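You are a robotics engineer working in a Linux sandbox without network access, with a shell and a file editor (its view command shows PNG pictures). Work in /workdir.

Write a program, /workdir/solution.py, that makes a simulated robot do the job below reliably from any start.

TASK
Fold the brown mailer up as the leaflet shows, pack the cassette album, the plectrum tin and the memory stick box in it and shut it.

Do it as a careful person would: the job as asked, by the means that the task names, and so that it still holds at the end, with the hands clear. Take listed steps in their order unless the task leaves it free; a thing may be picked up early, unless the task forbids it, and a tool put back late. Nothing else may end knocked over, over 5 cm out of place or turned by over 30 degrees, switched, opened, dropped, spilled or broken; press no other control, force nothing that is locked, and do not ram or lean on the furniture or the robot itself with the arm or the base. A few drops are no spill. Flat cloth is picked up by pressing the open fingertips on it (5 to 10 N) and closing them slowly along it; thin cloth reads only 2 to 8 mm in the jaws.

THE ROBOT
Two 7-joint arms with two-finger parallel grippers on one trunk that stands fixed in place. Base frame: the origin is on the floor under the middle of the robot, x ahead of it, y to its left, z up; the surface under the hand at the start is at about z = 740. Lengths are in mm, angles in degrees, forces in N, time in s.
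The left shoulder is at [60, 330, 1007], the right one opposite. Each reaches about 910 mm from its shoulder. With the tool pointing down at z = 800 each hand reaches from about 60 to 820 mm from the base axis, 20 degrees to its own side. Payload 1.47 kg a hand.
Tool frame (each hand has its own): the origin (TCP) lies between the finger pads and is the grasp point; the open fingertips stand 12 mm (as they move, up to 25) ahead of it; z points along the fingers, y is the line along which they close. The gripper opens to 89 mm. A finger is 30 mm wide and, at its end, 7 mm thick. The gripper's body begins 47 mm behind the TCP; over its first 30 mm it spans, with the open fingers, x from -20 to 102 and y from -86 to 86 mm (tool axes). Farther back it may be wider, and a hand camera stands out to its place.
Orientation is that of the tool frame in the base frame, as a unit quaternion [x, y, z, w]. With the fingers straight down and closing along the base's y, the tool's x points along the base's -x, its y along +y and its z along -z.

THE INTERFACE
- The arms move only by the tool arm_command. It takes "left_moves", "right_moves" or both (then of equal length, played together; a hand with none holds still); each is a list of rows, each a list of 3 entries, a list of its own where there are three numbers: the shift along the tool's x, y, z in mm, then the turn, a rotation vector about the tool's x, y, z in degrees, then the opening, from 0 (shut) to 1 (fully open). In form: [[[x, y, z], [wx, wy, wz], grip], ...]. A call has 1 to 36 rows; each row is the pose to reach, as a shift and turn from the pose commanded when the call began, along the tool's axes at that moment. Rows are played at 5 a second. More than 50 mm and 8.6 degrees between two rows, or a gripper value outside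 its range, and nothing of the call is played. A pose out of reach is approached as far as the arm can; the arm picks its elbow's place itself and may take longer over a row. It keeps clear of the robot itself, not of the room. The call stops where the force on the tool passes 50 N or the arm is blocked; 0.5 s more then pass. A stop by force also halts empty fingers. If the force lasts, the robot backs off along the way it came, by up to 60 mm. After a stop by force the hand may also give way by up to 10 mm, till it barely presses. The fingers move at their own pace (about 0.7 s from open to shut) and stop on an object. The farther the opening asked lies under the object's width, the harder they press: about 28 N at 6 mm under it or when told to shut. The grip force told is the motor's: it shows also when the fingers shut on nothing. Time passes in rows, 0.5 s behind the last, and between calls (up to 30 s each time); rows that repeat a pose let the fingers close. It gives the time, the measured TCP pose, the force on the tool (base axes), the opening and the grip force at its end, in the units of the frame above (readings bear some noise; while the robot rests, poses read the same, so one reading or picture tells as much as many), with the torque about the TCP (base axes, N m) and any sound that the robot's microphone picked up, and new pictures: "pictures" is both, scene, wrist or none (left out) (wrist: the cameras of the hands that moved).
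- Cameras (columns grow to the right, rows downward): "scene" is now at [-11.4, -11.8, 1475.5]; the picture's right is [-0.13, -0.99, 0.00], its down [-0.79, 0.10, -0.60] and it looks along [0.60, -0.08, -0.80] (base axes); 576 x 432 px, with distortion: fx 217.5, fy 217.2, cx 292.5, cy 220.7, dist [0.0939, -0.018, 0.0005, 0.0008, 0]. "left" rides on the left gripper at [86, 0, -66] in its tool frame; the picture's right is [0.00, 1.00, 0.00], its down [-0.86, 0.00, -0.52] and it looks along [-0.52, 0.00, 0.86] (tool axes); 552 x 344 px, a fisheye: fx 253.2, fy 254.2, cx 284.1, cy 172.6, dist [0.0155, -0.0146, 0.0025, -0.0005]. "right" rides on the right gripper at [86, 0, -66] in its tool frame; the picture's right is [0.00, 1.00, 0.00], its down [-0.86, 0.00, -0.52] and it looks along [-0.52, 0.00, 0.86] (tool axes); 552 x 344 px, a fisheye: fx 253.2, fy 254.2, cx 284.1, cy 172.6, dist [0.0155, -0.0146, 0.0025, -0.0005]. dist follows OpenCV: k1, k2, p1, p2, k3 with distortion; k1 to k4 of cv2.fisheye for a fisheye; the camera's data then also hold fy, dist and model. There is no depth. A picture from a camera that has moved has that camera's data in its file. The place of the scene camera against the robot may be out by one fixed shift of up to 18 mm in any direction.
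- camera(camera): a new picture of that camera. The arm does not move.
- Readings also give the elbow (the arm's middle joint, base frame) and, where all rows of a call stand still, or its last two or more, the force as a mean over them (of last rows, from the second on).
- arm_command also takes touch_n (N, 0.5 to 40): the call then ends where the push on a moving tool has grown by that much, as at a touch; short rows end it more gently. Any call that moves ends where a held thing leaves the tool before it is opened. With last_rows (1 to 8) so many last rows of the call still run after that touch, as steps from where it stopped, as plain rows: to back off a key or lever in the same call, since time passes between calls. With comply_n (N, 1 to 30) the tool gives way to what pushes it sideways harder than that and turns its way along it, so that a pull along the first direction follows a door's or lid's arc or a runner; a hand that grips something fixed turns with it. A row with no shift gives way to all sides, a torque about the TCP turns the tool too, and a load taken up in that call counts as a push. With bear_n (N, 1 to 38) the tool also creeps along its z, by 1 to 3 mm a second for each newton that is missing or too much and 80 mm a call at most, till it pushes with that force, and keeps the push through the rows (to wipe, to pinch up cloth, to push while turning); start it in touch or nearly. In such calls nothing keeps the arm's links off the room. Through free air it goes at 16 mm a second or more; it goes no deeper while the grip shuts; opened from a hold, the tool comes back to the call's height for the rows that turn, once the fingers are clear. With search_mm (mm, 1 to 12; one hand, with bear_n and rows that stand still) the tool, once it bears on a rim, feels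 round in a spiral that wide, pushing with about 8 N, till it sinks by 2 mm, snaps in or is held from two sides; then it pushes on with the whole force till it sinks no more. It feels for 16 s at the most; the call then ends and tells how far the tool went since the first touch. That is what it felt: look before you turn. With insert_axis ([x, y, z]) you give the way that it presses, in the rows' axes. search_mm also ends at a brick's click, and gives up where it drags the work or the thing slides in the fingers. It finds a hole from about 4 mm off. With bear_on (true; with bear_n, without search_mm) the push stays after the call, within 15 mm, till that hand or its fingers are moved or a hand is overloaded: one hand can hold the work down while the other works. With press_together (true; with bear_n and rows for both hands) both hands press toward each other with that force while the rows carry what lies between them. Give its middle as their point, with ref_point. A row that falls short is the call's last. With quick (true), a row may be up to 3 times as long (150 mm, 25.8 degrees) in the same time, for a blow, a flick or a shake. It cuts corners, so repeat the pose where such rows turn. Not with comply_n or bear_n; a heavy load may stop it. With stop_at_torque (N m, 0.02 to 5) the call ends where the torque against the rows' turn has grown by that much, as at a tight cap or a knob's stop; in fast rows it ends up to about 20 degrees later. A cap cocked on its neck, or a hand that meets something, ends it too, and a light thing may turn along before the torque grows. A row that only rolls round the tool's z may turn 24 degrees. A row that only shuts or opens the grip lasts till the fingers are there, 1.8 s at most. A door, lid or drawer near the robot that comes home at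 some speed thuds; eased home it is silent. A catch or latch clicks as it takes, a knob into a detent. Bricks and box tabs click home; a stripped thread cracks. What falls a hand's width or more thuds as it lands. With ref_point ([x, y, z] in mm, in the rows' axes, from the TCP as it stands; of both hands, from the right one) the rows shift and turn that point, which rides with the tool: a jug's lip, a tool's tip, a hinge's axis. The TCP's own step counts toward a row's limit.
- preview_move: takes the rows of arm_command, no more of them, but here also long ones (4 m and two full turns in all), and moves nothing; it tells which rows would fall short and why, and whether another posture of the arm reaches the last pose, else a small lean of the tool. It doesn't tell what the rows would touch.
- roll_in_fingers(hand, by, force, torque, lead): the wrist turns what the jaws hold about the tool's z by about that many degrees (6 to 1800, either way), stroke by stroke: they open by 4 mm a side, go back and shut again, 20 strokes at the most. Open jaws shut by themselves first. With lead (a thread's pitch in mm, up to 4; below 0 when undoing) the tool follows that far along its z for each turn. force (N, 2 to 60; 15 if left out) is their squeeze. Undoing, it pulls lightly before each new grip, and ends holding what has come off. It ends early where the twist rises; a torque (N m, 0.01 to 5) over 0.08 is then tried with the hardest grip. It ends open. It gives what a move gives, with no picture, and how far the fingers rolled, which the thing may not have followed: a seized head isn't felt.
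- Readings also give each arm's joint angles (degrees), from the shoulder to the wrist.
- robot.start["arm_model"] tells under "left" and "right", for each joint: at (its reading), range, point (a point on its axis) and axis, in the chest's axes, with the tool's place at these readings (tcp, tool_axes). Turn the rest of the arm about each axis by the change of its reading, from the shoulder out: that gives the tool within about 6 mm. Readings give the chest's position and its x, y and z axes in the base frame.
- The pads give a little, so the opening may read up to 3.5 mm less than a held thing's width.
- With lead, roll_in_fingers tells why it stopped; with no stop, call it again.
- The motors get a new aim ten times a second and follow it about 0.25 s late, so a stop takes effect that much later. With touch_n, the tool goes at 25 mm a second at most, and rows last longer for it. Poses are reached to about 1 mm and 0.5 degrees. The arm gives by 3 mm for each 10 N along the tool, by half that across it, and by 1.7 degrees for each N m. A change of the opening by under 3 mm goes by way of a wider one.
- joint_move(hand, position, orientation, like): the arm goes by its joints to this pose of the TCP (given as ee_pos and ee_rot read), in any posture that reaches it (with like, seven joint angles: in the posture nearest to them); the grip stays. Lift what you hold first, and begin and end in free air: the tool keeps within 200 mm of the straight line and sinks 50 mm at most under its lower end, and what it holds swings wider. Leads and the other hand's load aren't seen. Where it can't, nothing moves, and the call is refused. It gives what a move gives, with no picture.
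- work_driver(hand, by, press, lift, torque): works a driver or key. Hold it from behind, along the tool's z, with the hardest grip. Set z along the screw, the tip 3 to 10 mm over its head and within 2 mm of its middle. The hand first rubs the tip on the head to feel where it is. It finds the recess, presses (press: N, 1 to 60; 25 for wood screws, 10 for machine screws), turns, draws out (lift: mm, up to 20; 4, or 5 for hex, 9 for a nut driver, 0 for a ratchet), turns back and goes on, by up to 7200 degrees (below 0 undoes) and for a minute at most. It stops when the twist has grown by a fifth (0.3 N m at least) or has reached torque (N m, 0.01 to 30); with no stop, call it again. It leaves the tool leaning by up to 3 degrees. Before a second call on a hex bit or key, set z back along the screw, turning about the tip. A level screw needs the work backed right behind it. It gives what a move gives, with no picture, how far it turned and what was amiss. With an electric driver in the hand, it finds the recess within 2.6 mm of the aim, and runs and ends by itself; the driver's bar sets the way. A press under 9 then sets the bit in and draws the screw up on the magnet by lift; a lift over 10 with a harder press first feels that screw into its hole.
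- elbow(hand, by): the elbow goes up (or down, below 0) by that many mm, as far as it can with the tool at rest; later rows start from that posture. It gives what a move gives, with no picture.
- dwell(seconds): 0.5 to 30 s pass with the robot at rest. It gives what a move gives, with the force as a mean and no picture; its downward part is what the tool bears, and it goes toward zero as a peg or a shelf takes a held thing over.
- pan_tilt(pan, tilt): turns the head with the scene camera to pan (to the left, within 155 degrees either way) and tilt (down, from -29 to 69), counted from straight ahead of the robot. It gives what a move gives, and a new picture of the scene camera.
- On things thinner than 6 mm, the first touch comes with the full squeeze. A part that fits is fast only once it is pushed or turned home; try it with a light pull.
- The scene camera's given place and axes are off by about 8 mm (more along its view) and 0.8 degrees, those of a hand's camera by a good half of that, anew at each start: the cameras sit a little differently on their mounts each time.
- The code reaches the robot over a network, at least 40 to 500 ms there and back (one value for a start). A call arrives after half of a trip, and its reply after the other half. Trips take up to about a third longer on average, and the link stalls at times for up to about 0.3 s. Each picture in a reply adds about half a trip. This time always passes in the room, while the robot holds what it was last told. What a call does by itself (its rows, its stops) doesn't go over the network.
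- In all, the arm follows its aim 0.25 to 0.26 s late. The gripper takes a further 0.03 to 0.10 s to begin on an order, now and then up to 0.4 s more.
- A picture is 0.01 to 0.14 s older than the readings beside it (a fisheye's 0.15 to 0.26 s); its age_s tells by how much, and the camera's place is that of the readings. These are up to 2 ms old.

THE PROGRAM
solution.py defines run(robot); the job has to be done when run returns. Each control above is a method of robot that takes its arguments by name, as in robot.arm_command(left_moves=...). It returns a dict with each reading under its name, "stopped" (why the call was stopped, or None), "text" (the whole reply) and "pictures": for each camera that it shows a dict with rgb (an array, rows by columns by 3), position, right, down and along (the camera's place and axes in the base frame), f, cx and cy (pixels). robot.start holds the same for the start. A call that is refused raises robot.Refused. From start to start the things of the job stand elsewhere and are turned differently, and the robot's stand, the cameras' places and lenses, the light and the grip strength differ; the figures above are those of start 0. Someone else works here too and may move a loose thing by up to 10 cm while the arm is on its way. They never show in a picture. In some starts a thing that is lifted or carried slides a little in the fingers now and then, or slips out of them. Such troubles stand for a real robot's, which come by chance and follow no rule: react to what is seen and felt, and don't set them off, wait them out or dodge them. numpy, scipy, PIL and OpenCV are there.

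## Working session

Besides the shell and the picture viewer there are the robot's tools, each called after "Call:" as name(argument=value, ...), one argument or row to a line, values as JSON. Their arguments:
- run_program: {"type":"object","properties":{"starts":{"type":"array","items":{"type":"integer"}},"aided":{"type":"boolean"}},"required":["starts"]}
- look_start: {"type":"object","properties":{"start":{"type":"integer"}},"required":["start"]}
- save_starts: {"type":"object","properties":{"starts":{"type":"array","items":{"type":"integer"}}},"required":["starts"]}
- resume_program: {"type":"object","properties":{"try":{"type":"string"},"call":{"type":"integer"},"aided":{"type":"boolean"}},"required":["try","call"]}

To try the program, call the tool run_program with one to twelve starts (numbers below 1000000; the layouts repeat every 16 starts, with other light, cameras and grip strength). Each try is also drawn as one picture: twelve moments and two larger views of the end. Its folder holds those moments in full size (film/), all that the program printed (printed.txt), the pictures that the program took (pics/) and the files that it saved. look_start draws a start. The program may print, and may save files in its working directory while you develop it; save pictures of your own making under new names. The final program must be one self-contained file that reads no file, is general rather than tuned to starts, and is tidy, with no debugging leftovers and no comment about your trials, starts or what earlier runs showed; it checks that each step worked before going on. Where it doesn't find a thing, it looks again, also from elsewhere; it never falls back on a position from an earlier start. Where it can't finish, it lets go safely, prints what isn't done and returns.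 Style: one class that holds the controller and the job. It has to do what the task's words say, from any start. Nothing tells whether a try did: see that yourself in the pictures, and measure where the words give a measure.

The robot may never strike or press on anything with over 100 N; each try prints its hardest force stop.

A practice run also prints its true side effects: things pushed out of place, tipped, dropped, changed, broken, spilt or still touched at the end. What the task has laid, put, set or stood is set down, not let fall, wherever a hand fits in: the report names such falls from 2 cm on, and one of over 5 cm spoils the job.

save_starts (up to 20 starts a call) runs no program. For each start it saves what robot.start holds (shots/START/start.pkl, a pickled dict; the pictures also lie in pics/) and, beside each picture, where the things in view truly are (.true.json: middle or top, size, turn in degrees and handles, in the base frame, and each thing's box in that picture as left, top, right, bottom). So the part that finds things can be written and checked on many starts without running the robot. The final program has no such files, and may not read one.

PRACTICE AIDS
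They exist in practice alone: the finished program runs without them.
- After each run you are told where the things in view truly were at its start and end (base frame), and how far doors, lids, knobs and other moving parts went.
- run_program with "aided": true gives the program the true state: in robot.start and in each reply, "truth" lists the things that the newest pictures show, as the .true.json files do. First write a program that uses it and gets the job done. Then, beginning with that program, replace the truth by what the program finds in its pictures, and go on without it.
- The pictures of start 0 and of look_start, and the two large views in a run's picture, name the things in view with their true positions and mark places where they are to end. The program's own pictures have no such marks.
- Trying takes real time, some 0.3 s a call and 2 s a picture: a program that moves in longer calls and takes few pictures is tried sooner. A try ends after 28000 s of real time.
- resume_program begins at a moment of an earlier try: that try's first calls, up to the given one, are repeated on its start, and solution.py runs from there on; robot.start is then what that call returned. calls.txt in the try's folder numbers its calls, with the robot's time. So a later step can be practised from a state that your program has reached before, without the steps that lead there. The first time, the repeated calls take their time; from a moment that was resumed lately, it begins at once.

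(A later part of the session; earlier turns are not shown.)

```bash
cd /workdir && cat src/pack.py src/lid.py src/dev.py
```

```text
    # --------------------------------------------------------------- packing

    def plan_grasp(self, stance, place, room):
        """The hand, its pose in the thing's own frame, and the thing's pose in the box that suit best."""
        u, v, turn, w = stance.berth
        options = []
        for hand, lean, end in product(SIDE, stance.leans, (1, -1)):
            axes = tool(end * U, -end * U, lean)
            depth = min(stance.size[2] - 3, 20) - 15 * sin(lean)
            grasp = pose((stance.size[2] - depth) * W - ahead(stance.size[1]) * axes[:, 2], axes)
            pick = place @ grasp
            span = np.linalg.norm(pick[:3, 3] + 60 * W - 240 * pick[:3, 2] - self.shoulder(hand))
            if not 200 < span < 720:
                continue
            joints, miss = self.posture(hand, pick)
            camera = apply(pick, [100, 0, -50])
            cell = np.clip(np.round((camera[:2] - MAP[0, 0]) / CELL), 0, np.array(room.shape) - 1).astype(int)
            near_box = np.all(np.abs(apply(np.linalg.inv(self.frame), camera) - [0, 90, 0]) < [115, 190, 170])
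            cost = (30 * miss + lean + max(0, span - 650) + max(0, 330 - span) + max(0, 35 - room[tuple(cell)]) * 2
                    + 150 * near_box + np.linalg.norm(self.homeward(hand, [0, 0, 0]) * 0) + abs(joints[2]) / 2)
            for half in (0, 180):
                berth = self.frame @ level(u, v, turn + half, w)
                there, miss = self.inverse(hand, berth @ grasp, joints)
                swing = abs((heading(berth) - heading(place) + 180) % 360 - 180)
                strain = sum(np.maximum(0, 25 - np.abs(q[:, None] - self.model[hand]['range'])).sum()
                             for q in (joints, there))
                options.append((cost + 30 * miss + swing / 5 + 3 * max(0, swing - 140) + strain, hand, grasp, berth))
        if not options or min(option[0] for option in options) > 400:
            raise Mishap('a thing lies out of reach')
        self.note('grasp', *[x for o in sorted(options, key=lambda option: option[0])[:2] for x in (o[0], o[1], o[2][2, 0] * 60)])
        return min(options, key=lambda option: option[0])[1:]

    def hover(self, hand, goal, opening):
        """Brings a hand to a pose over a thing, by the air unless it is nearly there."""
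        if np.abs(self.aim[hand] - goal)[:3].dot([200, 200, 200, 1]).max() > 130:
            self.park(HAND[-SIDE[hand]])
            self.lift(hand)
            self.fly(hand, self.within_reach(hand, pose([*goal[:2, 3], self.frame[2, 3] + CLEAR + 25], goal[:3, :3])))
        self.move(hand, [goal], opening, step=20, rest=2)

    def candidates(self, name, room):
        """Stances and places in which a thing may lie on the table, as seen from several sides."""
        for out, camera in ((400, 'scene'), (250, 'scene'), (400, 'right'), (400, 'left')):
            for hand in SIDE:
                self.park(hand, out)
            view = self.view(camera)
            if camera == 'scene':
                room[:] = self.surroundings(view)[0]
            yield from self.spot(view, name)

    def home_in(self, name, stance, place, room, rises):
        """Comes down over a thing, looking at it on the way; gives its stance and place and the grasp."""
        for rise in rises:
            hand, grasp, berth = self.plan_grasp(stance, place, room)
            for _ in range(3):
                goal = pose(rise * W, np.eye(3)) @ place @ grasp
                self.hover(hand, self.within_reach(hand, goal) if rise > 100 else goal, min(stance.size[1] + 24, OPEN))
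                view, before = self.view(hand), place
                fits = [(*self.outline(view, each, place, rise / 3, rise / 3), each) for each in THINGS[name]]
                quality, place, seen = max(fits, key=lambda fit: fit[0])
                if quality < SURE:
                    raise Mishap(f'the {name} is not where it was seen')
                if seen is not stance and rise < 100:
                    raise Mishap(f'the {name} has turned over')
                stance = seen
                if rise > 100 or np.linalg.norm(place[:3, 3] - before[:3, 3]) < 6:
                    break
        return stance, place, hand, grasp, berth

    def pick(self, hand, stance, goal):
        """Goes down round a thing and closes the fingers on it."""
        width = stance.size[1]
        self.move(hand, [pose(goal[:3, 3] + 28 * W, goal[:3, :3])], step=10)
        if self.move(hand, [goal], step=4, rest=2, touch_n=6):
            raise Mishap('the fingers came down on something')
        self.set_jaws(hand, width - 9)
        self.note('picked', self.last[f'{hand}_opening'], self.last[f'{hand}_grasp_force'], self.force(hand))
        if not -4.5 < self.last[f'{hand}_opening'] - width < 2.5:
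            raise Mishap('the fingers did not close on the thing')

    def carry(self, hand, stance, poses):
        """Moves a held thing; where it slips out, that is a mishap."""
        if self.move(hand, poses, step=22, rest=1) or self.last[f'{hand}_opening'] < stance.size[1] - 5:
            raise Mishap('the thing slipped out of the fingers')

    def set_down(self, hand, stance, goal):
        """Lowers a held thing until it stands and lets go; tells whether it came as far down as it should."""
        touched = self.move(hand, [pose(goal[:3, 3] + 14 * W, goal[:3, :3])], step=5, touch_n=4)
        touched = touched or self.move(hand, [pose(goal[:3, 3] - 22 * W, goal[:3, :3])], step=1.5, touch_n=3)
        short = self.measured(hand)[2, 3] - goal[2, 3]
        self.note('down', 1 * touched, short, self.force(hand), self.last[f'{hand}_opening'])
        if self.last[f'{hand}_opening'] < stance.size[1] - 5:
            raise Mishap('the thing slipped out of the fingers')
        if short > 15:
            return False
        self.set_jaws(hand, stance.size[1] + 8)
        self.move(hand, [self.shifted(hand, 30 * W)], step=6)
        return True

    def fetch(self, name):
        """Finds a thing on the table, carries it round the lid and sets it down in the box."""
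        room = np.zeros(MAP.shape[:2])
        for stance, place in self.candidates(name, room):
            try:
                stance, place, hand, grasp, berth = self.home_in(name, stance, place, room, (130, 55))
                break
            except Mishap as mishap:
                print(f'looking for the {name}: {mishap}')
        else:
            raise Mishap(f'the {name} was not found')
        self.pick(hand, stance, place @ grasp)
        ends = [place @ grasp, berth @ grasp]
        high = [pose(end[:3, 3] + (self.frame[2, 3] + 105 - thing[2, 3]) * W, end[:3, :3])
                for end, thing in zip(ends, (place, berth))]
        side = np.sign(apply(np.linalg.inv(self.frame), place[:3, 3])[0])
        beside = pose(high[1][:3, 3] + self.frame[:3, :3] @ [side * 185, -stance.berth[1] - 10, 0], high[1][:3, :3])
        self.carry(hand, stance, [high[0], beside])
        self.inhand(hand, name, stance, grasp)
        self.carry(hand, stance, [pose(beside[:3, 3] + self.frame[:3, 1] * (stance.berth[1] + 10) - self.frame[:3, 0] * side * 100, beside[:3, :3]), high[1]])
        self.inhand(hand, name, stance, grasp)
        if not self.set_down(hand, stance, ends[1]):
            raise Mishap('blocked')
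        self.lift(hand, 120)
        self.move(hand, [self.aim[hand]], OPEN, rest=2)
        self.outline(self.view(hand), stance, berth, 20, 18)

    def inhand(self, hand, name, stance, grasp):
        view = self.view(hand)
        expected = self.measured(hand) @ np.linalg.inv(grasp)
        t = self.truth[name]
        self.note('inhand', apply(np.linalg.inv(expected), t['centre']) - stance.size[2] / 2 * W, t['tilt'], self.last[f'{hand}_opening'])
        self.outline(view, stance, level(*expected[:2, 3], heading(expected), expected[2, 3]), 20, 6)

    # --------------------------------------------------------------- closing

    def on_lid(self, lid, flap, name, point):
        """Where a point of the lid or of its flap lies for these fold angles."""
        return apply(panels({'back': 90, 'lid': lid, 'flap': flap})[name][0], point)

    def hold_box(self):
        """Holds the box down by the outer edge of its left wall, clear of the wings' way."""
        self.hold_down('left', [-96, -10, WALL - 1], tool(-U, -U, 27), -5 * U)

    def raise_lid(self, by=52):
        """Pinches a wing and swings the lid up by it."""
        start = self.folds['lid']

        def pinch(turn, u=76.5, opening=3):
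            axes = tool(V, -V, turn - 10)
            centre = self.on_lid(start + turn, 0, 'lid', [u, 193, 43])
            return self.frame @ pose(centre, axes)

        axes = tool(V, -V, -10)
        self.approach('right', self.on_lid(start, 0, 'lid', [76, 193, 43]) + 24 * axes[:, 2], axes, 40, 250)
        self.move('right', [pinch(0)], 0, step=2, rest=6)
        self.note('pinch', self.last['right_opening'], self.force('right'))
        self.move('right', [pinch(turn) for turn in np.linspace(0, by, 14)[1:]], rest=4)
        self.note('raised', self.force('right'), self.force('left'), look=True)
        self.set_jaws('right', 40)
        back = -self.frame[:3, :3].T @ self.aim['right'][:3, 2]
        self.move('right', [self.shifted('right', 70 * back), self.shifted('right', 70 * back + 50 * U + 30 * W)])
        self.note('off', look=True)

    def bend_flap(self, peak=113):
        """Pinches the flap and carries it back, so that it folds against the lid."""
        def pinch(lid, flap):
            return self.at(self.on_lid(lid, flap, 'flap', [-5, 241.5 + 40, MID]), tool(U, -V, lid + flap), 3)

        start = self.folds['lid']
        tip = self.on_lid(start, 0, 'flap', [-5, 311.5, MID])
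        self.approach('right', tip - 25 * W - 5 * V, tool(U), 80, 300)
        self.move('right', [pinch(-5, 0)], step=8)
        self.move('right', [pinch(-5, 0)], 0, rest=6)
        self.note('pinch', self.last['right_opening'], self.force('right'), look=True)
        self.move('right', [pinch(*pair) for pair in np.linspace((-5, 0), (-40, 55), 12)[1:]], rest=3)
        self.note('half', self.force('right'), self.force('left'), look=True)
        self.move('right', [pinch(*pair) for pair in np.linspace((-40, 55), (-78, peak), 12)[1:]], rest=3)
        self.note('peak', self.force('right'), self.force('left'), look=True)
        self.move('right', [pinch(*pair) for pair in np.linspace((-78, peak), (-20, 60), 14)[1:]], rest=3)
        self.note('back', self.force('right'), self.force('left'), look=True)
        self.set_jaws('right', 40)
        back = -self.frame[:3, :3].T @ self.aim['right'][:3, 2]
        self.move('right', [self.shifted('right', 55 * back)])
        self.note('off', look=True)

    def shut_lid(self, opening=66):
        """Leads the flap into the box with one finger and presses the lid home with the other."""
        def straddle(lid, flap):
            axes = tool(U, -V, np.interp(lid, [20, 60], [0, 22]))
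            rearward = axes[:, 1] * np.sign(axes[1, 1])
            along, across = (54, 7) if lid + flap < 90 else (47, 0)
            contact = self.on_lid(lid, flap, 'flap', [-10, 241.5 + along, 0])
            return self.at(contact + (across + opening / 2) * rearward, axes, opening)

        start, rest = -34, 56
        self.lift('right', 280)
        self.fly('right', self.frame @ pose([-10, 120, 310], tool(U)))
        self.move('right', [straddle(start - 8, rest)], opening, step=15, rest=2)
        self.note('behind', self.force('right'), look=True)
        for a, b in ((start - 8, 10), (10, 30), (30, 45), (45, 53), (53, 60)):
            self.move('right', [straddle(lid, np.interp(lid, [start, 10, 45], [rest, rest + 10, 112]))
                                for lid in np.linspace(a, b, 12)[1:]], step=8, rest=3)
            self.note(b, self.force('right'), self.fingertip('right'), look=True)
        self.move('right', [self.shifted('right', -22 * V)], step=3, rest=3)
        self.note('forward', self.force('right'), self.fingertip('right'), look=True)
        drop = self.fingertip('right')[2] + opening / 2 * sin(22) - (WALL + CARD + 1)
        self.move('right', [self.shifted('right', -drop * W)], step=3, rest=4)
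        self.note('down', self.force('right'), self.fingertip('right'), look=True)
        self.load('right', 10 * W)
        self.wait(2 * SET_TIME)
        self.note('pressed', self.force('right'), self.fingertip('right'), look=True)
        self.let_go('right')

import builtins
LOG=open('log.txt','w')
def print(*a,loud=False):
    builtins.print(*a,file=LOG,flush=True)
    if loud: builtins.print(*a)
np.set_printoptions(precision=1,suppress=True,linewidth=200)
NAMES={'front wall':'front','back wall':'back','tuck flap':'flap','lid flap':'flap'}
class Spy:
    v=False
    def __init__(s,r): s.r=r; s.n=0; s.start=r.start; s.Refused=r.Refused
    def __getattr__(s,k):
        f=getattr(s.r,k)
        def g(**kw):
            s.n+=1; r=f(**kw)
            if Spy.v and 'left_force' in r: print('   .',s.n,k,'+'.join(a[:1] for a in kw if 'moves' in a) or kw.get('hand','')[:1],'L',np.array(r['left_force']),np.array(r['left_ee_pos']),'R',np.array(r['right_force']))
            for l in r.get('text','').split('\n'):
                if 'out of reach' in l or 'fell short' in l or 'click' in l or 'thud' in l or 'sound' in l: print('  !',s.n,l[:150])
            return r
        return g
class Dev(MailerJob):
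    cams=('scene',); piv=()
    def __init__(s,robot):
        super().__init__(Spy(robot)); s.truth={}; s.take(robot.start)
        for h in SIDE:
            o=robot.start[h+'_opening']; s.grip[h]=0.0 if o<5 else OPEN if o>87 else o
    def take(s,r):
        s.fresh={t['name'].replace('brown mailer ',''):t for t in r.get('truth',[]) or []}
        for t in r.get('truth',[]) or []: s.truth[t['name'].replace('brown mailer ','')]=t
    def true_folds(s):
        f={}
        for k,t in s.truth.items():
            if 'now' not in t: continue
            k=NAMES.get(k,k).replace('lid wing','wing').replace('outer wall','outer')
            if 'inner wall' in k or 'wall top' in k: f[k+' x']=t['now']; k=k.split()[0]+' roll'; f[k]=f.get(k,0)+t['now']
            else: f[k]=t['now']
        return f
    def peek(s,tag='',cams=('scene',)):
        old=s.true_folds()
        P={}
        for c in cams:
            s.take(s.robot.camera(camera=c))
            P.update({k:apply(np.linalg.inv(s.frame),s.fresh[k]['pivot'])[1:].round() for k in s.piv if k in s.fresh})
        if P: print('      ',P)
        m=s.truth['brown mailer']; f=s.true_folds()
        print(s.robot.n,tag,'t=%.0f'%s.last['t'],m['centre'],m['yaw'],m['tilt'],{''.join(w[0] for w in k.split()):round(v,1) for k,v in sorted(f.items()) if abs(v-old.get(k,0))>0.5})
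    def locate(s,tag='',cams=('scene',)):
        s.peek(tag,cams); m=s.truth['brown mailer']; s.folds=s.true_folds()
        yaw=m['yaw']
        s.frame=pose([*m['centre'][:2],740],rot(W,yaw))
    def note(s,*a,look=False):
        print(s.robot.n,*[np.round(x,1) if not isinstance(x,str) else x for x in a])
        if look: s.peek('   ',s.cams)
    records=[]
    def view(s,camera):
        r=s.robot.camera(camera=camera); s.take(r)
        s.shots.append((camera,r['pictures'][camera],r.get('truth'))); return s.prepared(camera,r['pictures'][camera])
    shots=[]; base=0
    def record(s,tag):
        import pickle
        s.records.append(dict(tag=tag,shots=s.shots,frame=s.frame.copy(),mounts=dict(s.mounts),folds=dict(s.folds),call=s.robot.n+s.base,aim=dict(s.aim))); s.shots=[]
        pickle.dump(s.records,open('records.pkl','wb'))
    def err(s,tag):
        m=s.truth['brown mailer']; print(s.robot.n,tag,'t=%.0f'%s.last['t'],'err',np.r_[s.frame[:2,3]-m['centre'][:2],heading(s.frame)-m['yaw']])
    def tlook(s,tag,park=True):
        if park:
            for h in SIDE: s.park(h)
        old=s.true_folds()
        for c in MOUNT_ERROR: s.view(c)
        s.record(tag); m=s.truth['brown mailer']; f=s.folds=s.true_folds()
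        print(s.robot.n,tag,'t=%.0f'%s.last['t'],m['centre'],m['yaw'],m['tilt'],{''.join(w[0] for w in k.split())+k[-1]*(k=='flap'):round(v,1) for k,v in sorted(f.items()) if abs(v-old.get(k,0))>1 and k[-1]!='x'})
        s.frame=level(*m['centre'][:2],m['yaw'],s.frame[2,3])
    def note(s,*a,look=False):
        if a[0]=='look':
            s.record('look'); s.records[-1]['ranges']=a[2]; m=s.truth['brown mailer']
            T=s.truth; s.truth={t['name'].replace('brown mailer ',''):t for _,_,L in s.records[-1]['shots'] for t in L or []}; f=s.true_folds(); s.truth=T
            if not a[2] and a[1]>0.25 and np.abs(np.r_[s.frame[:2,3]-m['centre'][:2],heading(s.frame)-m['yaw']]).max()<1.8: return
            print(s.robot.n,'LOOK t=%.0f q=%.2f'%(s.last['t'],a[1]),np.r_[s.frame[:2,3],heading(s.frame)],'err',np.r_[s.frame[:2,3]-m['centre'][:2],heading(s.frame)-m['yaw']],'tilt %d'%m['tilt'] if m['tilt'] else '',
                  ' '.join('%s=%.0f%s'%(''.join(w[0] for w in k.split())+k[-1]*(k=='flap'),s.folds[k],'(%.0f)'%f[k] if k in f else '') for k in a[2]))
            return
        if a[0]=='outline':
            t=[t for k,t in s.truth.items() if k in THINGS and THINGS[k][0].colour==a[2].colour]; P=a[5]
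            if a[1]!='scene' or a[3]*a[4]>0.15:
                print(s.robot.n,'  seen',a[1],a[2].colour,a[2].size[2],'%d/%d'%(100*a[3],100*a[4]),(np.linalg.inv(s.frame)@P)[:3,3],*[('err',np.r_[P[:3,3]+a[2].size[2]/2*W-t[0]['centre'],(heading(P)-t[0]['yaw']+90)%180-90].round(1).tolist(),t[0]['tilt'])] if t else '')
            if a[1]!='scene': s.record('outline'); s.records[-1]['fit']=(tuple(a[2]),P)
            return
        if a[0] in s.quiet: return
        print(s.robot.n,*[np.round(x,1) if not isinstance(x,str) else x for x in a])
    quiet=('before','a','b','open','off','nudge','held','half','back','behind')
    def restore(s,path,call):
        import pickle
        r=[r for r in pickle.load(open('/workdir/runs/'+path+'/records.pkl','rb')) if r['call']<=call][-1]
        s.frame,s.mounts,s.folds=r['frame'],r['mounts'],defaultdict(float,r['folds'])
        s.holding={h for h in SIDE if s.force(h)[2]>10}
        for h in s.holding: s.aim[h]=r.get('aim',s.aim)[h]
```

```bash
cd /workdir && cat src/optics.py src/see.py src/place.py src/things.py
```

```text
def project(view, points):
    """Pixels at which a camera sees points of the base frame."""
    x, y, z = np.moveaxis((points - view['place'][:3, 3]) @ view['place'][:3, :3], -1, 0)
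    k = view['dist']
    if view['model'] == 'fisheye':
        radius = np.hypot(x, y) + 1e-9
        angle = np.arctan2(radius, z)
        scale = angle * np.polyval([*k[3::-1], 1], angle ** 2) / radius
        x, y = x * scale, y * scale
    else:
        x, y = x / np.maximum(z, 1), y / np.maximum(z, 1)
        square = np.minimum(x * x + y * y, 4)
        scale = np.polyval([k[4], k[1], k[0], 1], square)
        x, y = (x * scale + 2 * k[2] * x * y + k[3] * (square + 2 * x * x),
                y * scale + 2 * k[3] * x * y + k[2] * (square + 2 * y * y))
    return np.stack([view['f'] * x + view['cx'], view['fy'] * y + view['cy']], -1)


def sample(image, pixels):
    """The image's values at a grid of pixels; nan outside the picture."""
    pixels = pixels.astype(np.float32)
    return cv2.remap(image, pixels[..., 0], pixels[..., 1], cv2.INTER_LINEAR, borderValue=(np.nan,) * 3)


def brownness(rgb):
    """About 0 for greys and 1 for the card, in light or shade."""
    return 4 * (rgb[..., 0] - rgb[..., 2]) / (rgb.sum(-1) + 30)


def rim(outline, spacing, inset=0.0):
    """Points along a convex outline, and the outward direction at each."""
    corners, points, normals = np.array(outline, float), [], []
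    for start, end in zip(corners, np.roll(corners, -1, 0)):
        length = np.linalg.norm(end - start)
        normal = np.array([end[1] - start[1], start[0] - end[0]]) / length
        normal *= np.sign(normal @ (start - corners.mean(0)))
        count = max(1, round((length - 2 * inset) / spacing))
        parts = (inset + (np.arange(count) + 0.5) * (length - 2 * inset) / count) / length
        points.append(start + parts[:, None] * (end - start))
        normals.append(np.tile(normal, (count, 1)))
    return np.vstack(points), np.vstack(normals)


def first_hit(placed, eye, points):
    """The index of the first panel on the ray through each point; -1 for none."""
    nearest, found = np.full(len(points), np.inf), np.full(len(points), -1)
    for index, (place, outline) in enumerate(placed):
        origin, rays = (eye - place[:3, 3]) @ place[:3, :3], (points - eye) @ place[:3, :3]
        reach = (MID - origin[2]) / (rays[:, 2] + 1e-9)
        corners = np.array(outline, float)
        sides = np.roll(corners, -1, 0) - corners
        offsets = (origin[:2] + reach[:, None] * rays[:, :2])[:, None] - corners
        turns = sides[:, 0] * offsets[..., 1] - sides[:, 1] * offsets[..., 0]
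        hit = ((turns >= 0).all(1) | (turns <= 0).all(1)) & (reach > 0) & (reach < nearest)
        nearest[hit], found[hit] = reach[hit], index
    return found


def level(x, y, yaw, z):
    return pose([x, y, z], rot(W, yaw))


def heading(matrix):
    return np.degrees(np.arctan2(matrix[1, 0], matrix[0, 0]))


    # ---------------------------------------------------------------- seeing

    def view(self, camera):
        """A new picture, with the camera's place corrected as far as it is known."""
        return self.prepared(camera, self.robot.camera(camera=camera)['pictures'][camera])

    def prepared(self, camera, picture):
        rgb = picture['rgb'].astype(np.float32)
        told = pose(picture['position'], np.column_stack([picture[axis] for axis in ('right', 'down', 'along')]))
        return self.corrected({**picture, 'camera': camera, 'rgb': rgb, 'told': told,
                               'brown': brownness(rgb), 'light': np.log(rgb[..., 0] + 15)}, self.mounts[camera])

    @staticmethod
    def corrected(view, mount):
        turn = Rotation.from_rotvec(mount[3:], degrees=True).as_matrix()
        return {**view, 'place': view['told'] @ pose(mount[:3], turn)}

    def from_above(self, view, image):
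        """One of a picture's images as a map of the table's plane."""
        return sample(view[image], project(view, np.dstack([MAP, np.full(MAP.shape[:2], self.frame[2, 3])])))

    def search(self, view, turns):
        """Finds the mailer's place roughly, trying it turned by these angles; tells how well it fits."""
        brown = np.nan_to_num(np.clip(self.from_above(view, 'brown') * 2 - 0.5, 0, 1))
        eye, best = view['place'][:3, 3], (-1, None)
        reach = int(480 / CELL)
        brown = cv2.copyMakeBorder(brown, *[reach] * 4, cv2.BORDER_CONSTANT)
        for turn in turns:
            frame = self.frame @ pose(0 * W, rot(W, turn))
            shape = np.zeros((2 * reach + 1,) * 2, np.uint8)
            for place, outline in panels(self.folds).values():
                corners = apply(frame @ place, np.c_[outline, [MID] * len(outline)])
                shadow = eye + (corners - eye) * ((frame[2, 3] - eye[2]) / (corners[:, 2:] - eye[2]))
                cv2.fillPoly(shape, [np.int32(np.round((shadow - frame[:3, 3])[:, 1::-1] / CELL + reach))], 1)
            around = cv2.dilate(shape, np.ones((9, 9))) - shape
            scores = cv2.matchTemplate(brown, np.float32(shape / shape.sum() - around / around.sum()), cv2.TM_CCORR)
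            if scores.max() > best[0]:
                frame[:2, 3] = MAP[np.unravel_index(scores.argmax(), scores.shape)]
                best = scores.max(), frame
        self.frame = best[1]
        return best[0]

    def edges(self, view, folds, names=None):
        """Points of the card's edges that a camera should see, against the room or against other card."""
        found = panels(folds)
        placed = [(self.frame @ place, outline) for place, outline in found.values()]
        eye, parts = view['place'][:3, 3], []
        for index, (name, (place, outline)) in enumerate(zip(found, placed)):
            if names is None or name in names:
                flat, out = rim(outline, 6, 2)
                points = apply(place, np.c_[flat, [MID] * len(flat)])
                out = out @ place[:3, :2].T
                across = np.cross(np.cross(out, place[:3, 2]), points - eye)
                across *= np.sign((across * out).sum(1, keepdims=True)) / np.linalg.norm(across, axis=1, keepdims=True)
                face = MID + MID * np.sign(across @ place[:3, 2])
                parts.append((np.full(len(flat), index), np.c_[flat, face], apply(place, np.c_[flat, face]), across))
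        owner, flat, points, across = map(np.concatenate, zip(*parts))
        pixel = np.linalg.norm(points - eye, axis=1, keepdims=True) / view['f'] * across
        inside, outside, beyond = (first_hit(placed, eye, points + step * pixel) for step in (-2.5, 1, 3))
        normals = np.array([place[:3, 2] for place, _ in placed])
        free = (outside < 0) & (beyond < 0)
        upon = (outside >= 0) & (outside == beyond) & (np.abs((normals[owner] * normals[outside]).sum(1)) < 0.85)
        keep = (inside == owner) & (free | upon)
        pixels = project(view, points[keep])
        normal = project(view, (points + pixel)[keep]) - pixels
        return {'owner': owner[keep], 'flat': flat[keep], 'free': free[keep], 'pixels': pixels,
                'normal': normal / np.linalg.norm(normal, axis=1, keepdims=True)}

    @staticmethod
    def contrast(view, edges, reach):
        """How like each edge the picture looks, at steps of half a pixel across it."""
        steps = np.arange(-reach - 1.5, reach + 1.6, 0.5)
        line = edges['pixels'][:, None] + steps[:, None] * edges['normal'][:, None]
        along = edges['normal'][:, None, ::-1] * [1, -1]
        brown, light = (sum(sample(view[image], line + side * along) for side in (-1, 0, 1)) / 3
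                        for image in ('brown', 'light'))
        against_room = (brown[:, 1:-5] - brown[:, 5:-1]) * (brown[:, :-6] > 0.45)
        against_card = np.abs(light[:, 1:-5] - light[:, 5:-1]) * (np.minimum(brown[:, :-6], brown[:, 6:]) > 0.5)
        against_room, against_card = np.nan_to_num([against_room, against_card])
        return np.where((edges['free'] & (against_room.max(1) > 0.2))[:, None], against_room, against_card)

    def matches(self, view, reach):
        """The edges that are found within some pixels of their places, moved to where they are found."""
        edges = self.edges(view, self.folds)
        if not len(edges['owner']):
            return {**edges, 'weight': np.zeros(0), 'miss': np.zeros(0)}
        contrast = self.contrast(view, edges, reach)
        steps = np.arange(-reach, reach + 0.1, 0.5)
        peak = (contrast * np.exp(-(steps / reach) ** 2)).argmax(1)
        near = np.abs(steps - steps[peak, None]) <= 1
        strength = contrast[np.arange(len(peak)), peak]
        share = np.maximum(contrast - 0.6 * strength[:, None], 0) * near + 1e-9
        miss = share @ steps / share.sum(1)
        weight = np.clip(strength / 0.15 - 0.7, 0, 1) * np.where(edges['free'], 1, 0.5) * (np.abs(steps[peak]) < reach)
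        return {**edges, 'pixels': edges['pixels'] + miss[:, None] * edges['normal'], 'weight': weight, 'miss': miss}

    def fit(self, views, names=(), cameras=(), reaches=(5, 3, 2)):
        """Refines the mailer's place, the named folds and the named cameras' mounts on the pictures' edges."""
        expected = np.r_[self.frame[:2, 3], heading(self.frame), [self.folds.get(name, 0) for name in names],
                         np.zeros(6 * len(cameras))]
        spread = np.r_[50, 50, 20, [8] * len(names), np.ravel([MOUNT_ERROR[camera] for camera in cameras])]
        values = np.r_[expected[:3 + len(names)], np.ravel([self.mounts[camera] for camera in cameras])]

        def adopt(values):
            self.frame = level(*values[:3], self.frame[2, 3])
            self.folds.update(zip(names, values[3:]))
            self.mounts.update(zip(cameras, values[3 + len(names):].reshape(-1, 6)))
            return [self.corrected(view, self.mounts[view['camera']]) for view in views]

        def misses(values):
            seen, result = adopt(values), []
            places = self.frame @ np.array([place for place, _ in panels(self.folds).values()])
            for view, edges in zip(seen, found):
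                own = places[edges['owner']]
                points = np.einsum('nij,nj->ni', own[:, :3, :3], edges['flat']) + own[:, :3, 3]
                result.append(((project(view, points) - edges['pixels']) * edges['normal']).sum(1) * edges['weight'])
            return np.r_[np.concatenate(result), (values - expected) / spread]

        for reach in reaches:
            found = [self.matches(view, reach) for view in adopt(values)]
            values = least_squares(misses, values, loss='cauchy', f_scale=reach / 4, x_scale='jac', max_nfev=8).x
        return [self.matches(view, 2) for view in adopt(values)]

    def agreement(self, views, folds):
        """How many of the edges that these folds would show are in the pictures, less those that are not."""
        worths = []
        for view in views:
            edges = self.edges(view, folds)
            if len(edges['owner']):
                found = (self.contrast(view, edges, 2) * np.exp(-(np.arange(-2, 2.1, 0.5) / 2.5) ** 2)).max(1)
                worth = np.where(edges['free'], np.clip(found / 0.3, 0, 1) - 0.5, np.clip(found / 0.15, 0, 1) - 0.3)
                a, b = cKDTree(edges['pixels']).query_pairs(2.5, output_type='ndarray').T
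                twins = ((edges['owner'][a] != edges['owner'][b])
                         & (np.abs((edges['normal'][a] * edges['normal'][b]).sum(1)) > 0.9))
                worth[np.union1d(a[twins], b[twins])] /= 2
                worths.append(worth[sample(view['light'], edges['pixels'][None])[0] > DARK])
        return np.concatenate(worths + [np.zeros(1)])

    def look(self, ranges=()):
        """Sees where the mailer is, and at which angle within its range each named crease stands."""
        ranges = dict(ranges)
        free = [hand for hand in SIDE if hand not in self.holding]
        for hand in free:
            self.park(hand)
        views = [self.view(camera) for camera in ['scene', *free]]
        best = self.interpret(views, ranges)
        if best[0] < 0.15:
            self.search(views[0], range(-32, 33, 4))
            best = max(best, self.interpret(views, ranges), key=lambda found: found[0])
        quality, self.frame, self.folds = best
        self.note('look', quality, ranges)
        if quality < 0:
            raise Mishap('the mailer does not look as it should')

    def interpret(self, views, ranges):
        """Fits the mailer's place and folds to pictures; gives how well, the place and the folds."""
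        self.fit(views, reaches=(9, 5, 3))
        for name, (low, high) in ranges.items():
            self.folds[name] = max(np.arange(low, high + 1, 3.5),
                                   key=lambda angle: self.agreement(views, {**self.folds, name: angle}).sum())
        self.fit(views, list(ranges))
        return self.agreement(views, self.folds).mean(), self.frame.copy(), self.folds.copy()

    # ------------------------------------------------------------- the table

    def footprint(self, view, margin):
        """The cells of the table's map that the mailer covers or hides."""
        eye, cells = view['place'][:3, 3], np.zeros(MAP.shape[:2], np.uint8)
        for place, outline in panels(self.folds).values():
            corners = apply(self.frame @ place, np.c_[outline, [MID] * len(outline)])
            shadow = eye + (corners - eye) * ((self.frame[2, 3] - eye[2]) / (corners[:, 2:] - eye[2]))
            cv2.fillPoly(cells, [np.int32(np.round((shadow[:, :2] - MAP[0, 0])[:, ::-1] / CELL))], 1)
        return cv2.distanceTransform(1 - cells, cv2.DIST_L2, 5) * CELL <= margin

    def bare_table(self, view):
        """Maps of the bare table top and of the mailer on it."""
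        shade = np.log(cv2.blur(np.nan_to_num(self.from_above(view, 'rgb')), (2, 2)) + 8)
        mailer = self.footprint(view, 14)
        ring = self.footprint(view, 50) & ~mailer
        shade -= np.median(shade[ring], axis=0)
        light = shade.mean(-1)
        even = cv2.morphologyEx(light, cv2.MORPH_GRADIENT, np.ones((3, 3))) < 0.16
        like = np.uint8(even & (np.ptp(shade, axis=-1) < 0.3) & ~mailer)
        labels = cv2.connectedComponents(cv2.morphologyEx(like, cv2.MORPH_OPEN, np.ones((2, 2))), connectivity=4)[1]
        parts = [label for label, count in enumerate(np.bincount(labels[ring]))
                 if label and count > 100 and abs(np.median(light[labels == label])) < 0.35]
        return np.isin(labels, parts), mailer

    def surroundings(self, view):
        """Maps of the distance to the nearest other thing and to the table's edge."""
        bare, mailer = self.bare_table(view)
        top = cv2.fillConvexPoly(np.zeros(bare.shape, np.uint8), cv2.convexHull(cv2.findNonZero(np.uint8(bare))), 1)
        before = cv2.dilate(np.uint8((np.cumsum(top, axis=0) == 0) & top.any(0)), np.ones((5, 1))) > 0
        things = cv2.morphologyEx(np.uint8(~(bare | mailer | before)), cv2.MORPH_OPEN, np.ones((5, 5)))
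        labels = cv2.connectedComponents(things)[1]
        things = cv2.erode(things * (np.bincount(labels.ravel())[labels] > 70), np.ones((3, 3)))
        return [cv2.distanceTransform(each, cv2.DIST_L2, 5) * CELL for each in (1 - things, top)]

    def plan_slide(self, view):
        """A free way for the blank to a place within easy reach that leaves room for the hands."""
        room, support = self.surroundings(view)
        start = np.array([26, 22, 25])
        grid = np.moveaxis(np.indices(2 * start + 1), 0, -1) - start
        places = grid * [10, 10, 3] + [*self.frame[:2, 3], heading(self.frame)]
        middles, turns = places[..., :2] @ [1, 1j] - MAP[0, 0] @ [1, 1j], np.exp(1j * np.radians(places[..., 2]))

        def least(distances, points):
            found = np.full(turns.shape, np.inf)
            for point in np.array(points) @ [1, 1j]:
                cells = np.round((middles + turns * point) / CELL)
                found = np.minimum(found, distances[np.clip(cells.real.astype(int), 0, len(MAP) - 1),
                                                    np.clip(cells.imag.astype(int), 0, MAP.shape[1] - 1)])
            return found

        around = least(room, np.vstack([rim(outline, 25)[0] for _, outline in panels({}).values()]))
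        fingers = least(room, [(s * u, v) for s in HAND for u, v in ((275, -15), (275, 5), (175, 194), (20, -160))])
        held = least(support, panels({})['base'][1])
        free = (around >= min(around[tuple(start)] - 1, 10)) & (held >= min(held[tuple(start)] - 5, 20))
        steps = np.where(grid.any(-1), np.inf, 0)
        for count in range(1, 45):
            steps[binary_dilation(steps < count, np.ones((3, 3, 3))) & free & (steps > count)] = count
        cost = (((places - [430, 0, -88]) / [35, 80, 14]) ** 2).sum(-1) + steps / 50
        cost += np.maximum(0, 25 - np.minimum(around, fingers)) ** 2 / 20 + np.maximum(0, 40 - held) ** 2 / 150
        way = [grid.reshape(-1, 3)[cost.argmin()]]
        while way[-1].any():
            near = (np.abs(grid - way[-1]).max(-1) == 1) & (steps < steps[tuple(way[-1] + start)])
            way.append(min(grid[near], key=np.linalg.norm))
        self.note('place', places[tuple(start)], places[tuple(way[0] + start)], cost.min(), len(way))
        return [places[tuple(each + start)] for each in way[::-1]], cost[tuple(start)] - cost.min()

    def slide_blank(self, way):
        """Presses a hand on each side of the blank, so learns the table's height, and slides it."""
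        for s, hand in HAND.items():
            self.approach(hand, np.array([125.0 * s, 0, 30]), tool(V))
            if not self.move(hand, [self.shifted(hand, -60 * W)], step=2, touch_n=3):
                raise Mishap('the fingers did not meet the blank')
        for hand in SIDE:
            self.load(hand, 10 * W)
        self.frame[2, 3] += np.mean([self.fingertip(hand)[2] for hand in SIDE]) - CARD
        self.note('height', self.frame[2, 3], self.fingertip('left'), self.fingertip('right'))
        frames = [level(*each, self.frame[2, 3]) for each in way]
        self.move_both({hand: [frame @ np.linalg.inv(self.frame) @ self.aim[hand] for frame in frames]
                        for hand in SIDE}, step=2, rest=3)
        self.note('slid', self.force('left'), self.force('right'))
        self.frame = frames[-1]
        tips = [apply(self.frame, self.fingertip(hand)) for hand in SIDE]
        self.move_both({hand: [self.measured(hand), self.shifted(hand, 40 * W)] for hand in SIDE}, step=8)
        return tips

    def calibrate(self):
        """Looks at the flat blank from several sides, and so learns how the cameras sit on their mounts."""
        views = []
        for s, hand in HAND.items():
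            self.park(HAND[-s])
            for point, camera in (([50 * s, 70, 210], V), ([20 * s, 90, 250], -s * U)):
                self.lift(hand)
                self.fly(hand, self.within_reach(hand, self.at(point, tool(camera))))
                views.append(self.view(hand))
            self.park(hand)
        views += [self.view(camera) for camera in MOUNT_ERROR]
        self.fit(views, cameras=tuple(MOUNT_ERROR), reaches=(14, 10, 6, 4, 3, 2))

    def survey(self, turns):
        """Takes both hands out of the way and finds the blank in a picture of the whole table."""
        for hand in SIDE:
            self.park(hand, 400)
        view = self.view('scene')
        if self.search(view, turns) < 0.4:
            raise Mishap('the mailer is not to be seen')
        self.fit([view])
        return view

    def place_blank(self):
        """Finds the blank, slides it to where both hands reach all of it, and calibrates the cameras on it."""
        view, felt = self.survey(range(-180, 180, 4)), False
        for _ in range(4):
            way, gain = self.plan_slide(view)
            if felt and gain < 1:
                break
            tips = self.slide_blank(way)
            view = self.survey(range(-40, 41, 4))
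            placed = [(self.frame @ place, outline) for place, outline in panels({}).values()]
            if not felt and (first_hit(placed, self.frame[:3, 3] + 1e4 * W, np.array(tips)) >= 0).all():
                felt = True
                self.calibrate()
                view = self.survey([0])
        if not felt:
            raise Mishap("the table's height could not be felt")
        self.look()

    # ---------------------------------------------------- finding the things

    @staticmethod
    def coloured(view, colour, points, ground):
        """Which of a grid of points show a colour, judged against those of them that show the ground."""
        rgb = sample(view['rgb'], project(view, points)) + 8
        red, green, blue = np.moveaxis(np.log(rgb / np.nanmedian(np.r_[rgb[ground], [[100] * 3]], axis=0)), -1, 0)
        return {'orange': (rgb[..., 0] > 2.4 * rgb[..., 2]) & (red - blue > 0.3) & (red > -0.4)
                & (rgb[..., 0] * rgb[..., 2] < 1.6 * rgb[..., 1] ** 2),
                'blue': (blue - red > 0.25) & (rgb[..., 2] > 1.1 * rgb[..., 0]),
                'white': (blue > 0.2) & (red - blue < 0.45) & (rgb[..., 2] < 1.08 * rgb[..., 0])}[colour]

    def outline(self, view, stance, guess, reach, swing):
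        """Fits a thing's edges near a guessed place; gives how well, and the place."""
        out = np.array([[1, 0, 0], [0, 1, 0], [-1, 0, 0], [0, -1, 0]])
        half, height = np.array([*stance.face, 0]) / 2, stance.size[2]
        sides = (out[:, None] + np.linspace(-0.85, 0.85, 9)[:, None] * np.roll(out, 1, 0)[:, None]) * half
        pixel = np.linalg.norm(view['place'][:3, 3] - guess[:3, 3]) / view['f']
        best, step = np.array([*guess[:2, 3], heading(guess)]), np.array([4.0, 4.0, 6.0])
        counts = np.ceil([reach, reach, swing] / step).astype(int)

        def across(w, near, far):
            """The change of colour across each of the four sides, for each place tried."""
            ends = []
            for offset in (near, far):
                points = (sides + offset * gap * out[:, None] + w * W).reshape(-1, 3)
                ends.append(sample(shade, project(view, middles[:, None] + points @ turns.transpose(0, 2, 1))))
            change = np.nan_to_num(np.abs(ends[0] - ends[1]).max(-1))
            return np.tanh(change / 0.5).reshape(len(tried), 4, -1).mean(-1)

        for _ in range(4):
            gap = max(1.2 * pixel, 0.7 * step[0])
            shade = np.log(cv2.GaussianBlur(view['rgb'], (0, 0), 0.4 * gap / pixel) + 15)
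            tried = best + step * (np.indices(2 * counts + 1).reshape(3, -1).T - counts)
            turns = Rotation.from_euler('z', tried[:, 2:], degrees=True).as_matrix()
            middles = np.c_[tried[:, :2], [guess[2, 3]] * len(tried)]
            facing = np.einsum('pij,pi,sj->ps', turns, view['place'][:3, 3] - middles, out) > np.abs(out) @ half
            edge = across(height, -1, 1) + facing * (0.5 * across(0, -1, 1) - 0.2)
            edge -= 0.5 * np.where(facing, across(0, 1.5, 3), across(height, 1.5, 3))
            scores = np.sqrt(np.maximum(edge, 0)).mean(-1) ** 2
            best, step, counts = tried[scores.argmax()], step / 2.5, np.array([3, 3, 3])
        place = level(*best, guess[2, 3])
        grid = np.moveaxis(np.mgrid[-80:80:2, -60:60:2, height:height + 1][..., 0], 0, -1)
        beyond = (np.abs(grid) - half)[..., :2].max(-1)
        covered = self.coloured(view, stance.colour, apply(place, grid), (beyond > 12) & (beyond < 26))[beyond < 0].mean()
        self.note('outline', view['camera'], stance, scores.max(), covered, place)
        return scores.max() * min(1, covered / 0.3), place

    def spot(self, view, name):
        """The likeliest stances and places of a thing on the table, by patches of its colour."""
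        stances, bare = THINGS[name], self.bare_table(view)[0]
        plane = np.dstack([MAP, np.full(MAP.shape[:2], self.frame[2, 3] + 16)])
        coloured = np.uint8(self.coloured(view, stances[0].colour, plane, bare))
        _, labels, stats, _ = cv2.connectedComponentsWithStats(
            cv2.morphologyEx(coloured, cv2.MORPH_CLOSE, np.ones((3, 3))))
        found = []
        for label in 1 + np.flatnonzero(stats[1:, cv2.CC_STAT_AREA] > 20):
            middle, sides, turn = cv2.minAreaRect(np.float32(MAP[labels == label]))
            away = cv2.distanceTransform(np.uint8(labels != label), cv2.DIST_L2, 5) * CELL
            alone = bare[(away > 20) & (away < 36)].mean()
            if alone > 0.3 and 0.6 < max(sides) / stances[0].face[0] < 1.7:
                guess = level(*middle, turn + 90 * (sides[1] > sides[0]), self.frame[2, 3])
                fits = [(*self.outline(view, stance, guess, 32, 42), stance) for stance in stances]
                quality, place, stance = max(fits, key=lambda fit: fit[0])
                found.append((quality * alone, stance, place))
        return [each[1:] for each in sorted(found, key=lambda each: -each[0])[:2]]
```

```bash
cd /workdir && cat x5.py x6.py x8.py off.py; ls runs | tail -15; ls runs/077_start12 runs/077_start12/film | head -40; cat runs/077_start12/log.txt | tail -40
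```

```text
def run(robot):
    j=Dev(robot)
    try:
        j.place_blank(); j.err('placed')
        j.fold_box(); j.let_go(); j.look({'lid':(-120,-40)})
    except Mishap as e: print(j.robot.n,e,loud=True)
def run(robot):
    j=Dev(robot)
    j.restore('070_start12',316); j.base=316
    j.straighten_back=lambda:None; j.straighten_front=lambda:None
    try:
        j.fold_box(); j.let_go(); j.look({'lid':(-120,-40)})
    except Mishap as e: print(j.robot.n,e,loud=True)
def run(robot):
    j=Dev(robot)
    src=('074_start12',396) if robot.start['t']>880 and robot.start['t']<890 else ('065_start0',358)
    j.restore(*src); j.base=src[1]
    try:
        j.let_go(); j.look()
        for name in THINGS: j.fetch(name)
        j.look()
    except Mishap as e: print(j.robot.n,e,loud=True)
import pickle,json,time,sys
exec(''.join(open(f'/workdir/src/{n}.py').read() for n in ('head','optics','arm','see','place','job','things','pack','lid')))
from PIL import Image
np.set_printoptions(precision=1,suppress=True,linewidth=200)
class R0:
    def __init__(s,n): s.start=pickle.load(open(f'/workdir/shots/{n}/start.pkl','rb'))
def truth(n): return {t['name']:t for c in ('left','right','scene') for t in json.load(open(f'/workdir/shots/{n}/pics/000_{c}.true.json'))['things']}
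def draw(j,view,s=2,m=None,crop=True):
    view=j.corrected(view,j.mounts[view['camera']])
    im=cv2.resize(np.uint8(255*(view['rgb']/255)**0.7),None,fx=s,fy=s,interpolation=cv2.INTER_CUBIC)
    e=j.edges(view,j.folds); m=j.matches(view,2)
    for p,f,w,ms in zip(e['pixels'],e['free'],m['weight'],m['miss']):
        c=((0,255,0) if f else (0,255,255)) if w>0.2 and abs(ms)<1.2 else (255,0,0) if f else (255,0,255)
        cv2.circle(im,tuple(np.int32(np.round(((p+.5)*s-.5)*4))),4,c,-1,shift=2)
    if crop and len(e['pixels']):
        lo=np.maximum(e['pixels'].min(0)-12,0)*s; hi=(e['pixels'].max(0)+12)*s
        im=im[int(lo[1]):int(hi[1]),int(lo[0]):int(hi[0])]
    return im
def montage(ims,dst,cols=3,size=None):
    if size: ims=[cv2.resize(i,None,fx=min(size[0]/i.shape[1],size[1]/i.shape[0]),fy=min(size[0]/i.shape[1],size[1]/i.shape[0]),interpolation=cv2.INTER_AREA) for i in ims]
    w=max(i.shape[1] for i in ims); h=max(i.shape[0] for i in ims); rows=-(-len(ims)//cols)
    o=np.zeros((h*rows,w*cols,3),np.uint8)
    for k,i in enumerate(ims): o[k//cols*h:k//cols*h+i.shape[0],k%cols*w:k%cols*w+i.shape[1]]=i
    Image.fromarray(o).save(dst)
MailerJob.note=lambda s,*a,**k: print(*[np.round(x,1) if not isinstance(x,str) else x for x in a])
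067_start7
068_start15
069_start12
069_start7
070_start12
071_start12
072_start12
073_start12
074_start12
075_start13
075_start2
075_start4
075_start8
076_start12
077_start12
runs/077_start12:
calls.txt
film
film.png
log.txt
pics
printed.txt
records.pkl
solution.py

runs/077_start12/film:
00_885s.png
01_886s.png
02_893s.png
03_893s.png
04_940s.png
05_943s.png
06_993s.png
07_993s.png
08_1047s.png
09_1047s.png
10_1047s.png
11_1048s.png
6   seen scene white 16 58/58 [168.4 276.6   0. ] ('err', [0.6, -8.2, -0.3, -16.0], 0)
6 grasp 9.1 right 8.4 21.5 right 8.4
10   seen right white 16 65/57 [160.7 274.8   0. ] ('err', [-1.0, -0.5, -0.3, 0.6], 0)
10 grasp 11.9 right 8.4 66.9 right 20.5
12   seen right white 16 47/45 [161.7 273.4   0. ] ('err', [-2.3, -1.5, -0.3, -0.0], 0)
15 picked 41.9 22.7 [-0.1  0.3  0.2]
17 inhand [-0.9  0.3  0. ] 0 41.9
17   seen right white 16 46/48 [185.5 -11.9 106.2] ('err', [-4.3, 0.3, -0.0, -1.9], 0)
19 inhand [-0.5  0.7  0.4] 0 41.9
19   seen right white 16 45/74 [ -0.7 -14.8 103.8] ('err', [-4.2, 0.5, -0.4, -1.4], 0)
21 down 1 0.1 [-0.5 -0.6 -0.3] 41.9
26   seen right white 16 61/60 [ -4.8 -11.4   3. ] ('err', [-1.7, 4.5, -0.3, -0.4], 0)
30   seen scene blue 16 75/83 [221.3 174.1   0. ] ('err', [-0.3, -0.4, -0.3, 1.0], 0)
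30 grasp 24.7 right 4.2 25.3 right 4.2
34   seen right blue 16 54/58 [220.6 174.8   0. ] ('err', [0.4, 0.3, -0.3, 0.1], 0)
34 grasp 24.9 right 4.2 25.1 right 4.2
36   seen right blue 16 51/53 [220.6 174.8   0. ] ('err', [0.4, 0.3, -0.3, 0.7], 0)
39 picked 39.7 22.1 [-0.1  0.1  1.5]
41 inhand [ 0.3  0.3 -0.7] 0 39.3
41   seen right blue 16 65/65 [184.9 -11.  105. ] ('err', [-0.3, 0.9, 0.7, 0.2], 0)
43 inhand [ 0.6 -0.2 -0.6] 0 39.3
43   seen right blue 16 51/79 [ -0.4  -5.  104.9] ('err', [-0.4, 0.9, 0.6, -0.3], 0)
45 down 1 1.1 [-0.5  0.1  1.3] 39.3
50   seen right blue 16 62/86 [-2.2 -3.8 19. ] ('err', [-0.2, 0.7, -0.3, -0.1], 0)
54   seen scene orange 69 77/74 [-249.   187.8    0. ] ('err', [1.9, 0.4, 0.2, -1.7], 0)
54   seen scene orange 17 56/39 [-254.3  202.9    0. ] ('err', [17.1, 5.3, -25.8, -20.4], 0)
54 grasp 26.3 left 4.2 26.3 left 4.2
58   seen left orange 69 68/59 [-248.   185.4    0. ] ('err', [-0.5, -0.6, 0.2, 0.3], 0)
58   seen left orange 17 15/15 [-268.8  195.9    0. ] ('err', [10.5, 20.0, -25.8, -0.9], 0)
58 grasp 28.7 left 4.2 31.4 left 4.2
62   seen left orange 69 75/84 [-248.4  186.6    0. ] ('err', [0.7, -0.2, 0.2, 0.3], 0)
62   seen left orange 17 16/27 [-267.8  200.1    0. ] ('err', [14.7, 18.9, -25.8, 0.3], 0)
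65 picked 17.1 17.7 [-0.1  0.1  0. ]
67 inhand [0.2 0.3 0.7] 1 17.0
67   seen left orange 69 62/68 [-185.    -9.4  106.1] ('err', [1.1, -1.4, -0.7, -0.5], 1)
69 inhand [0.6 0.7 1.6] 1 17.0
69   seen left orange 69 59/71 [ -2.3  36.6 104.2] ('err', [1.2, -1.3, -1.6, -0.9], 1)
71 down 1 -0.8 [-0.6  0.3  0.4] 17.0
76   seen left orange 69 75/70 [-0.4 36.4  3. ] ('err', [0.0, -1.1, 0.2, -0.5], 0)
```

```bash
cd /workdir && ls runs/056* ; cat runs/056*/log.txt 2>/dev/null | tail -50; cat runs/056*/printed.txt | tail -60; ls v | tail -30
```

```text
calls.txt
film
film.png
pics
printed.txt
solution.py
1  t=673 [451.0, -28.0, 741.0] -98.0 0 {}
5 behind [ 0.   0.6 -0. ]
       {'lid': array([56., 76.]), 'tuck flap': array([115., 169.])}
7     t=682 [451.0, -29.0, 741.0] -98.0 0 {'f': 55.4, 'l': -33.2}
8 10 [ 0.  -0.2  0.7] [-10.2  21.1 198.4]
       {'lid': array([56., 76.]), 'tuck flap': array([ 43., 185.])}
10     t=689 [451.0, -29.0, 741.0] -98.0 0 {'f': 72.3, 'l': 6.4}
11 30 [-0.8 -1.   1.2] [-10.6  -9.1 148.4]
       {'lid': array([56., 76.]), 'tuck flap': array([  6., 174.])}
13     t=693 [451.0, -29.0, 741.0] -98.0 0 {'f': 94.3, 'l': 26.8}
14 45 [ 0.2 -1.7  1.3] [-10.1 -12.5 116. ]
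       {'lid': array([56., 76.]), 'tuck flap': array([-18., 158.])}
16     t=697 [451.0, -29.0, 741.0] -98.0 0 {'f': 109.6, 'l': 41.8}
17 53 [ 0.2 -1.7  0.6] [-10.2 -15.4 104.8]
       {'lid': array([56., 76.]), 'tuck flap': array([-27., 148.])}
19     t=701 [451.0, -29.0, 741.0] -98.0 0 {'f': 110.5, 'l': 49.0}
20 60 [-0.1 -1.5  0.8] [-10.1 -16.6  94.6]
       {'lid': array([57., 76.]), 'tuck flap': array([-35., 138.])}
22     t=705 [451.0, -29.0, 741.0] -98.0 0 {'f': 111.8, 'l': 55.6}
23 forward [0.4 2.  1.6] [-10.5 -37.5  94.6]
       {'lid': array([55., 76.]), 'tuck flap': array([-44., 124.])}
25     t=709 [451.0, -30.0, 741.0] -98.0 0 {'f': 103.7, 'l': 63.3}
26 down [-0.   0.9  1.4] [-10.3 -37.9  65.6]
       {'lid': array([55., 76.]), 'tuck flap': array([-54.,  78.])}
28     t=713 [450.0, -30.0, 741.0] -98.0 0 {'f': 91.0, 'l': 88.2}
32 pressed [0.  0.4 9.8] [ -8.8 -40.   61.1]
       {'lid': array([55., 76.])}
34     t=730 [450.0, -30.0, 741.0] -98.0 0 {'l': 91.4, 'rfe': 89.5}
       {'lid': array([50., 76.]), 'tuck flap': array([-59.,  72.])}
39 shut t=736 [446.0, -31.0, 741.0] -96.0 0 {'f': 88.2, 'lo': 89.6}
       {'lid': array([54., 76.]), 'tuck flap': array([-54.,  72.])}
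44 later t=751 [446.0, -31.0, 741.0] -96.0 0 {'riwx': 95.6, 'rr': 179.4}
{'left wall top x': 87.4, 'left roll': 179.4, 'left outer': 89.6, 'left inner wall x': 92.0, 'left front ear': 89.5, 'left back ear': 89.5, 'left wing': 96.1, 'front': 85.5, 'back': 91.0, 'lid': 91.4, 'right wing': 89.3, 'right wall top x': 83.8, 'right roll': 179.39999999999998, 'flap': 88.2, 'right front ear': 89.5, 'right inner wall x': 95.6}
a.png
b.png
```

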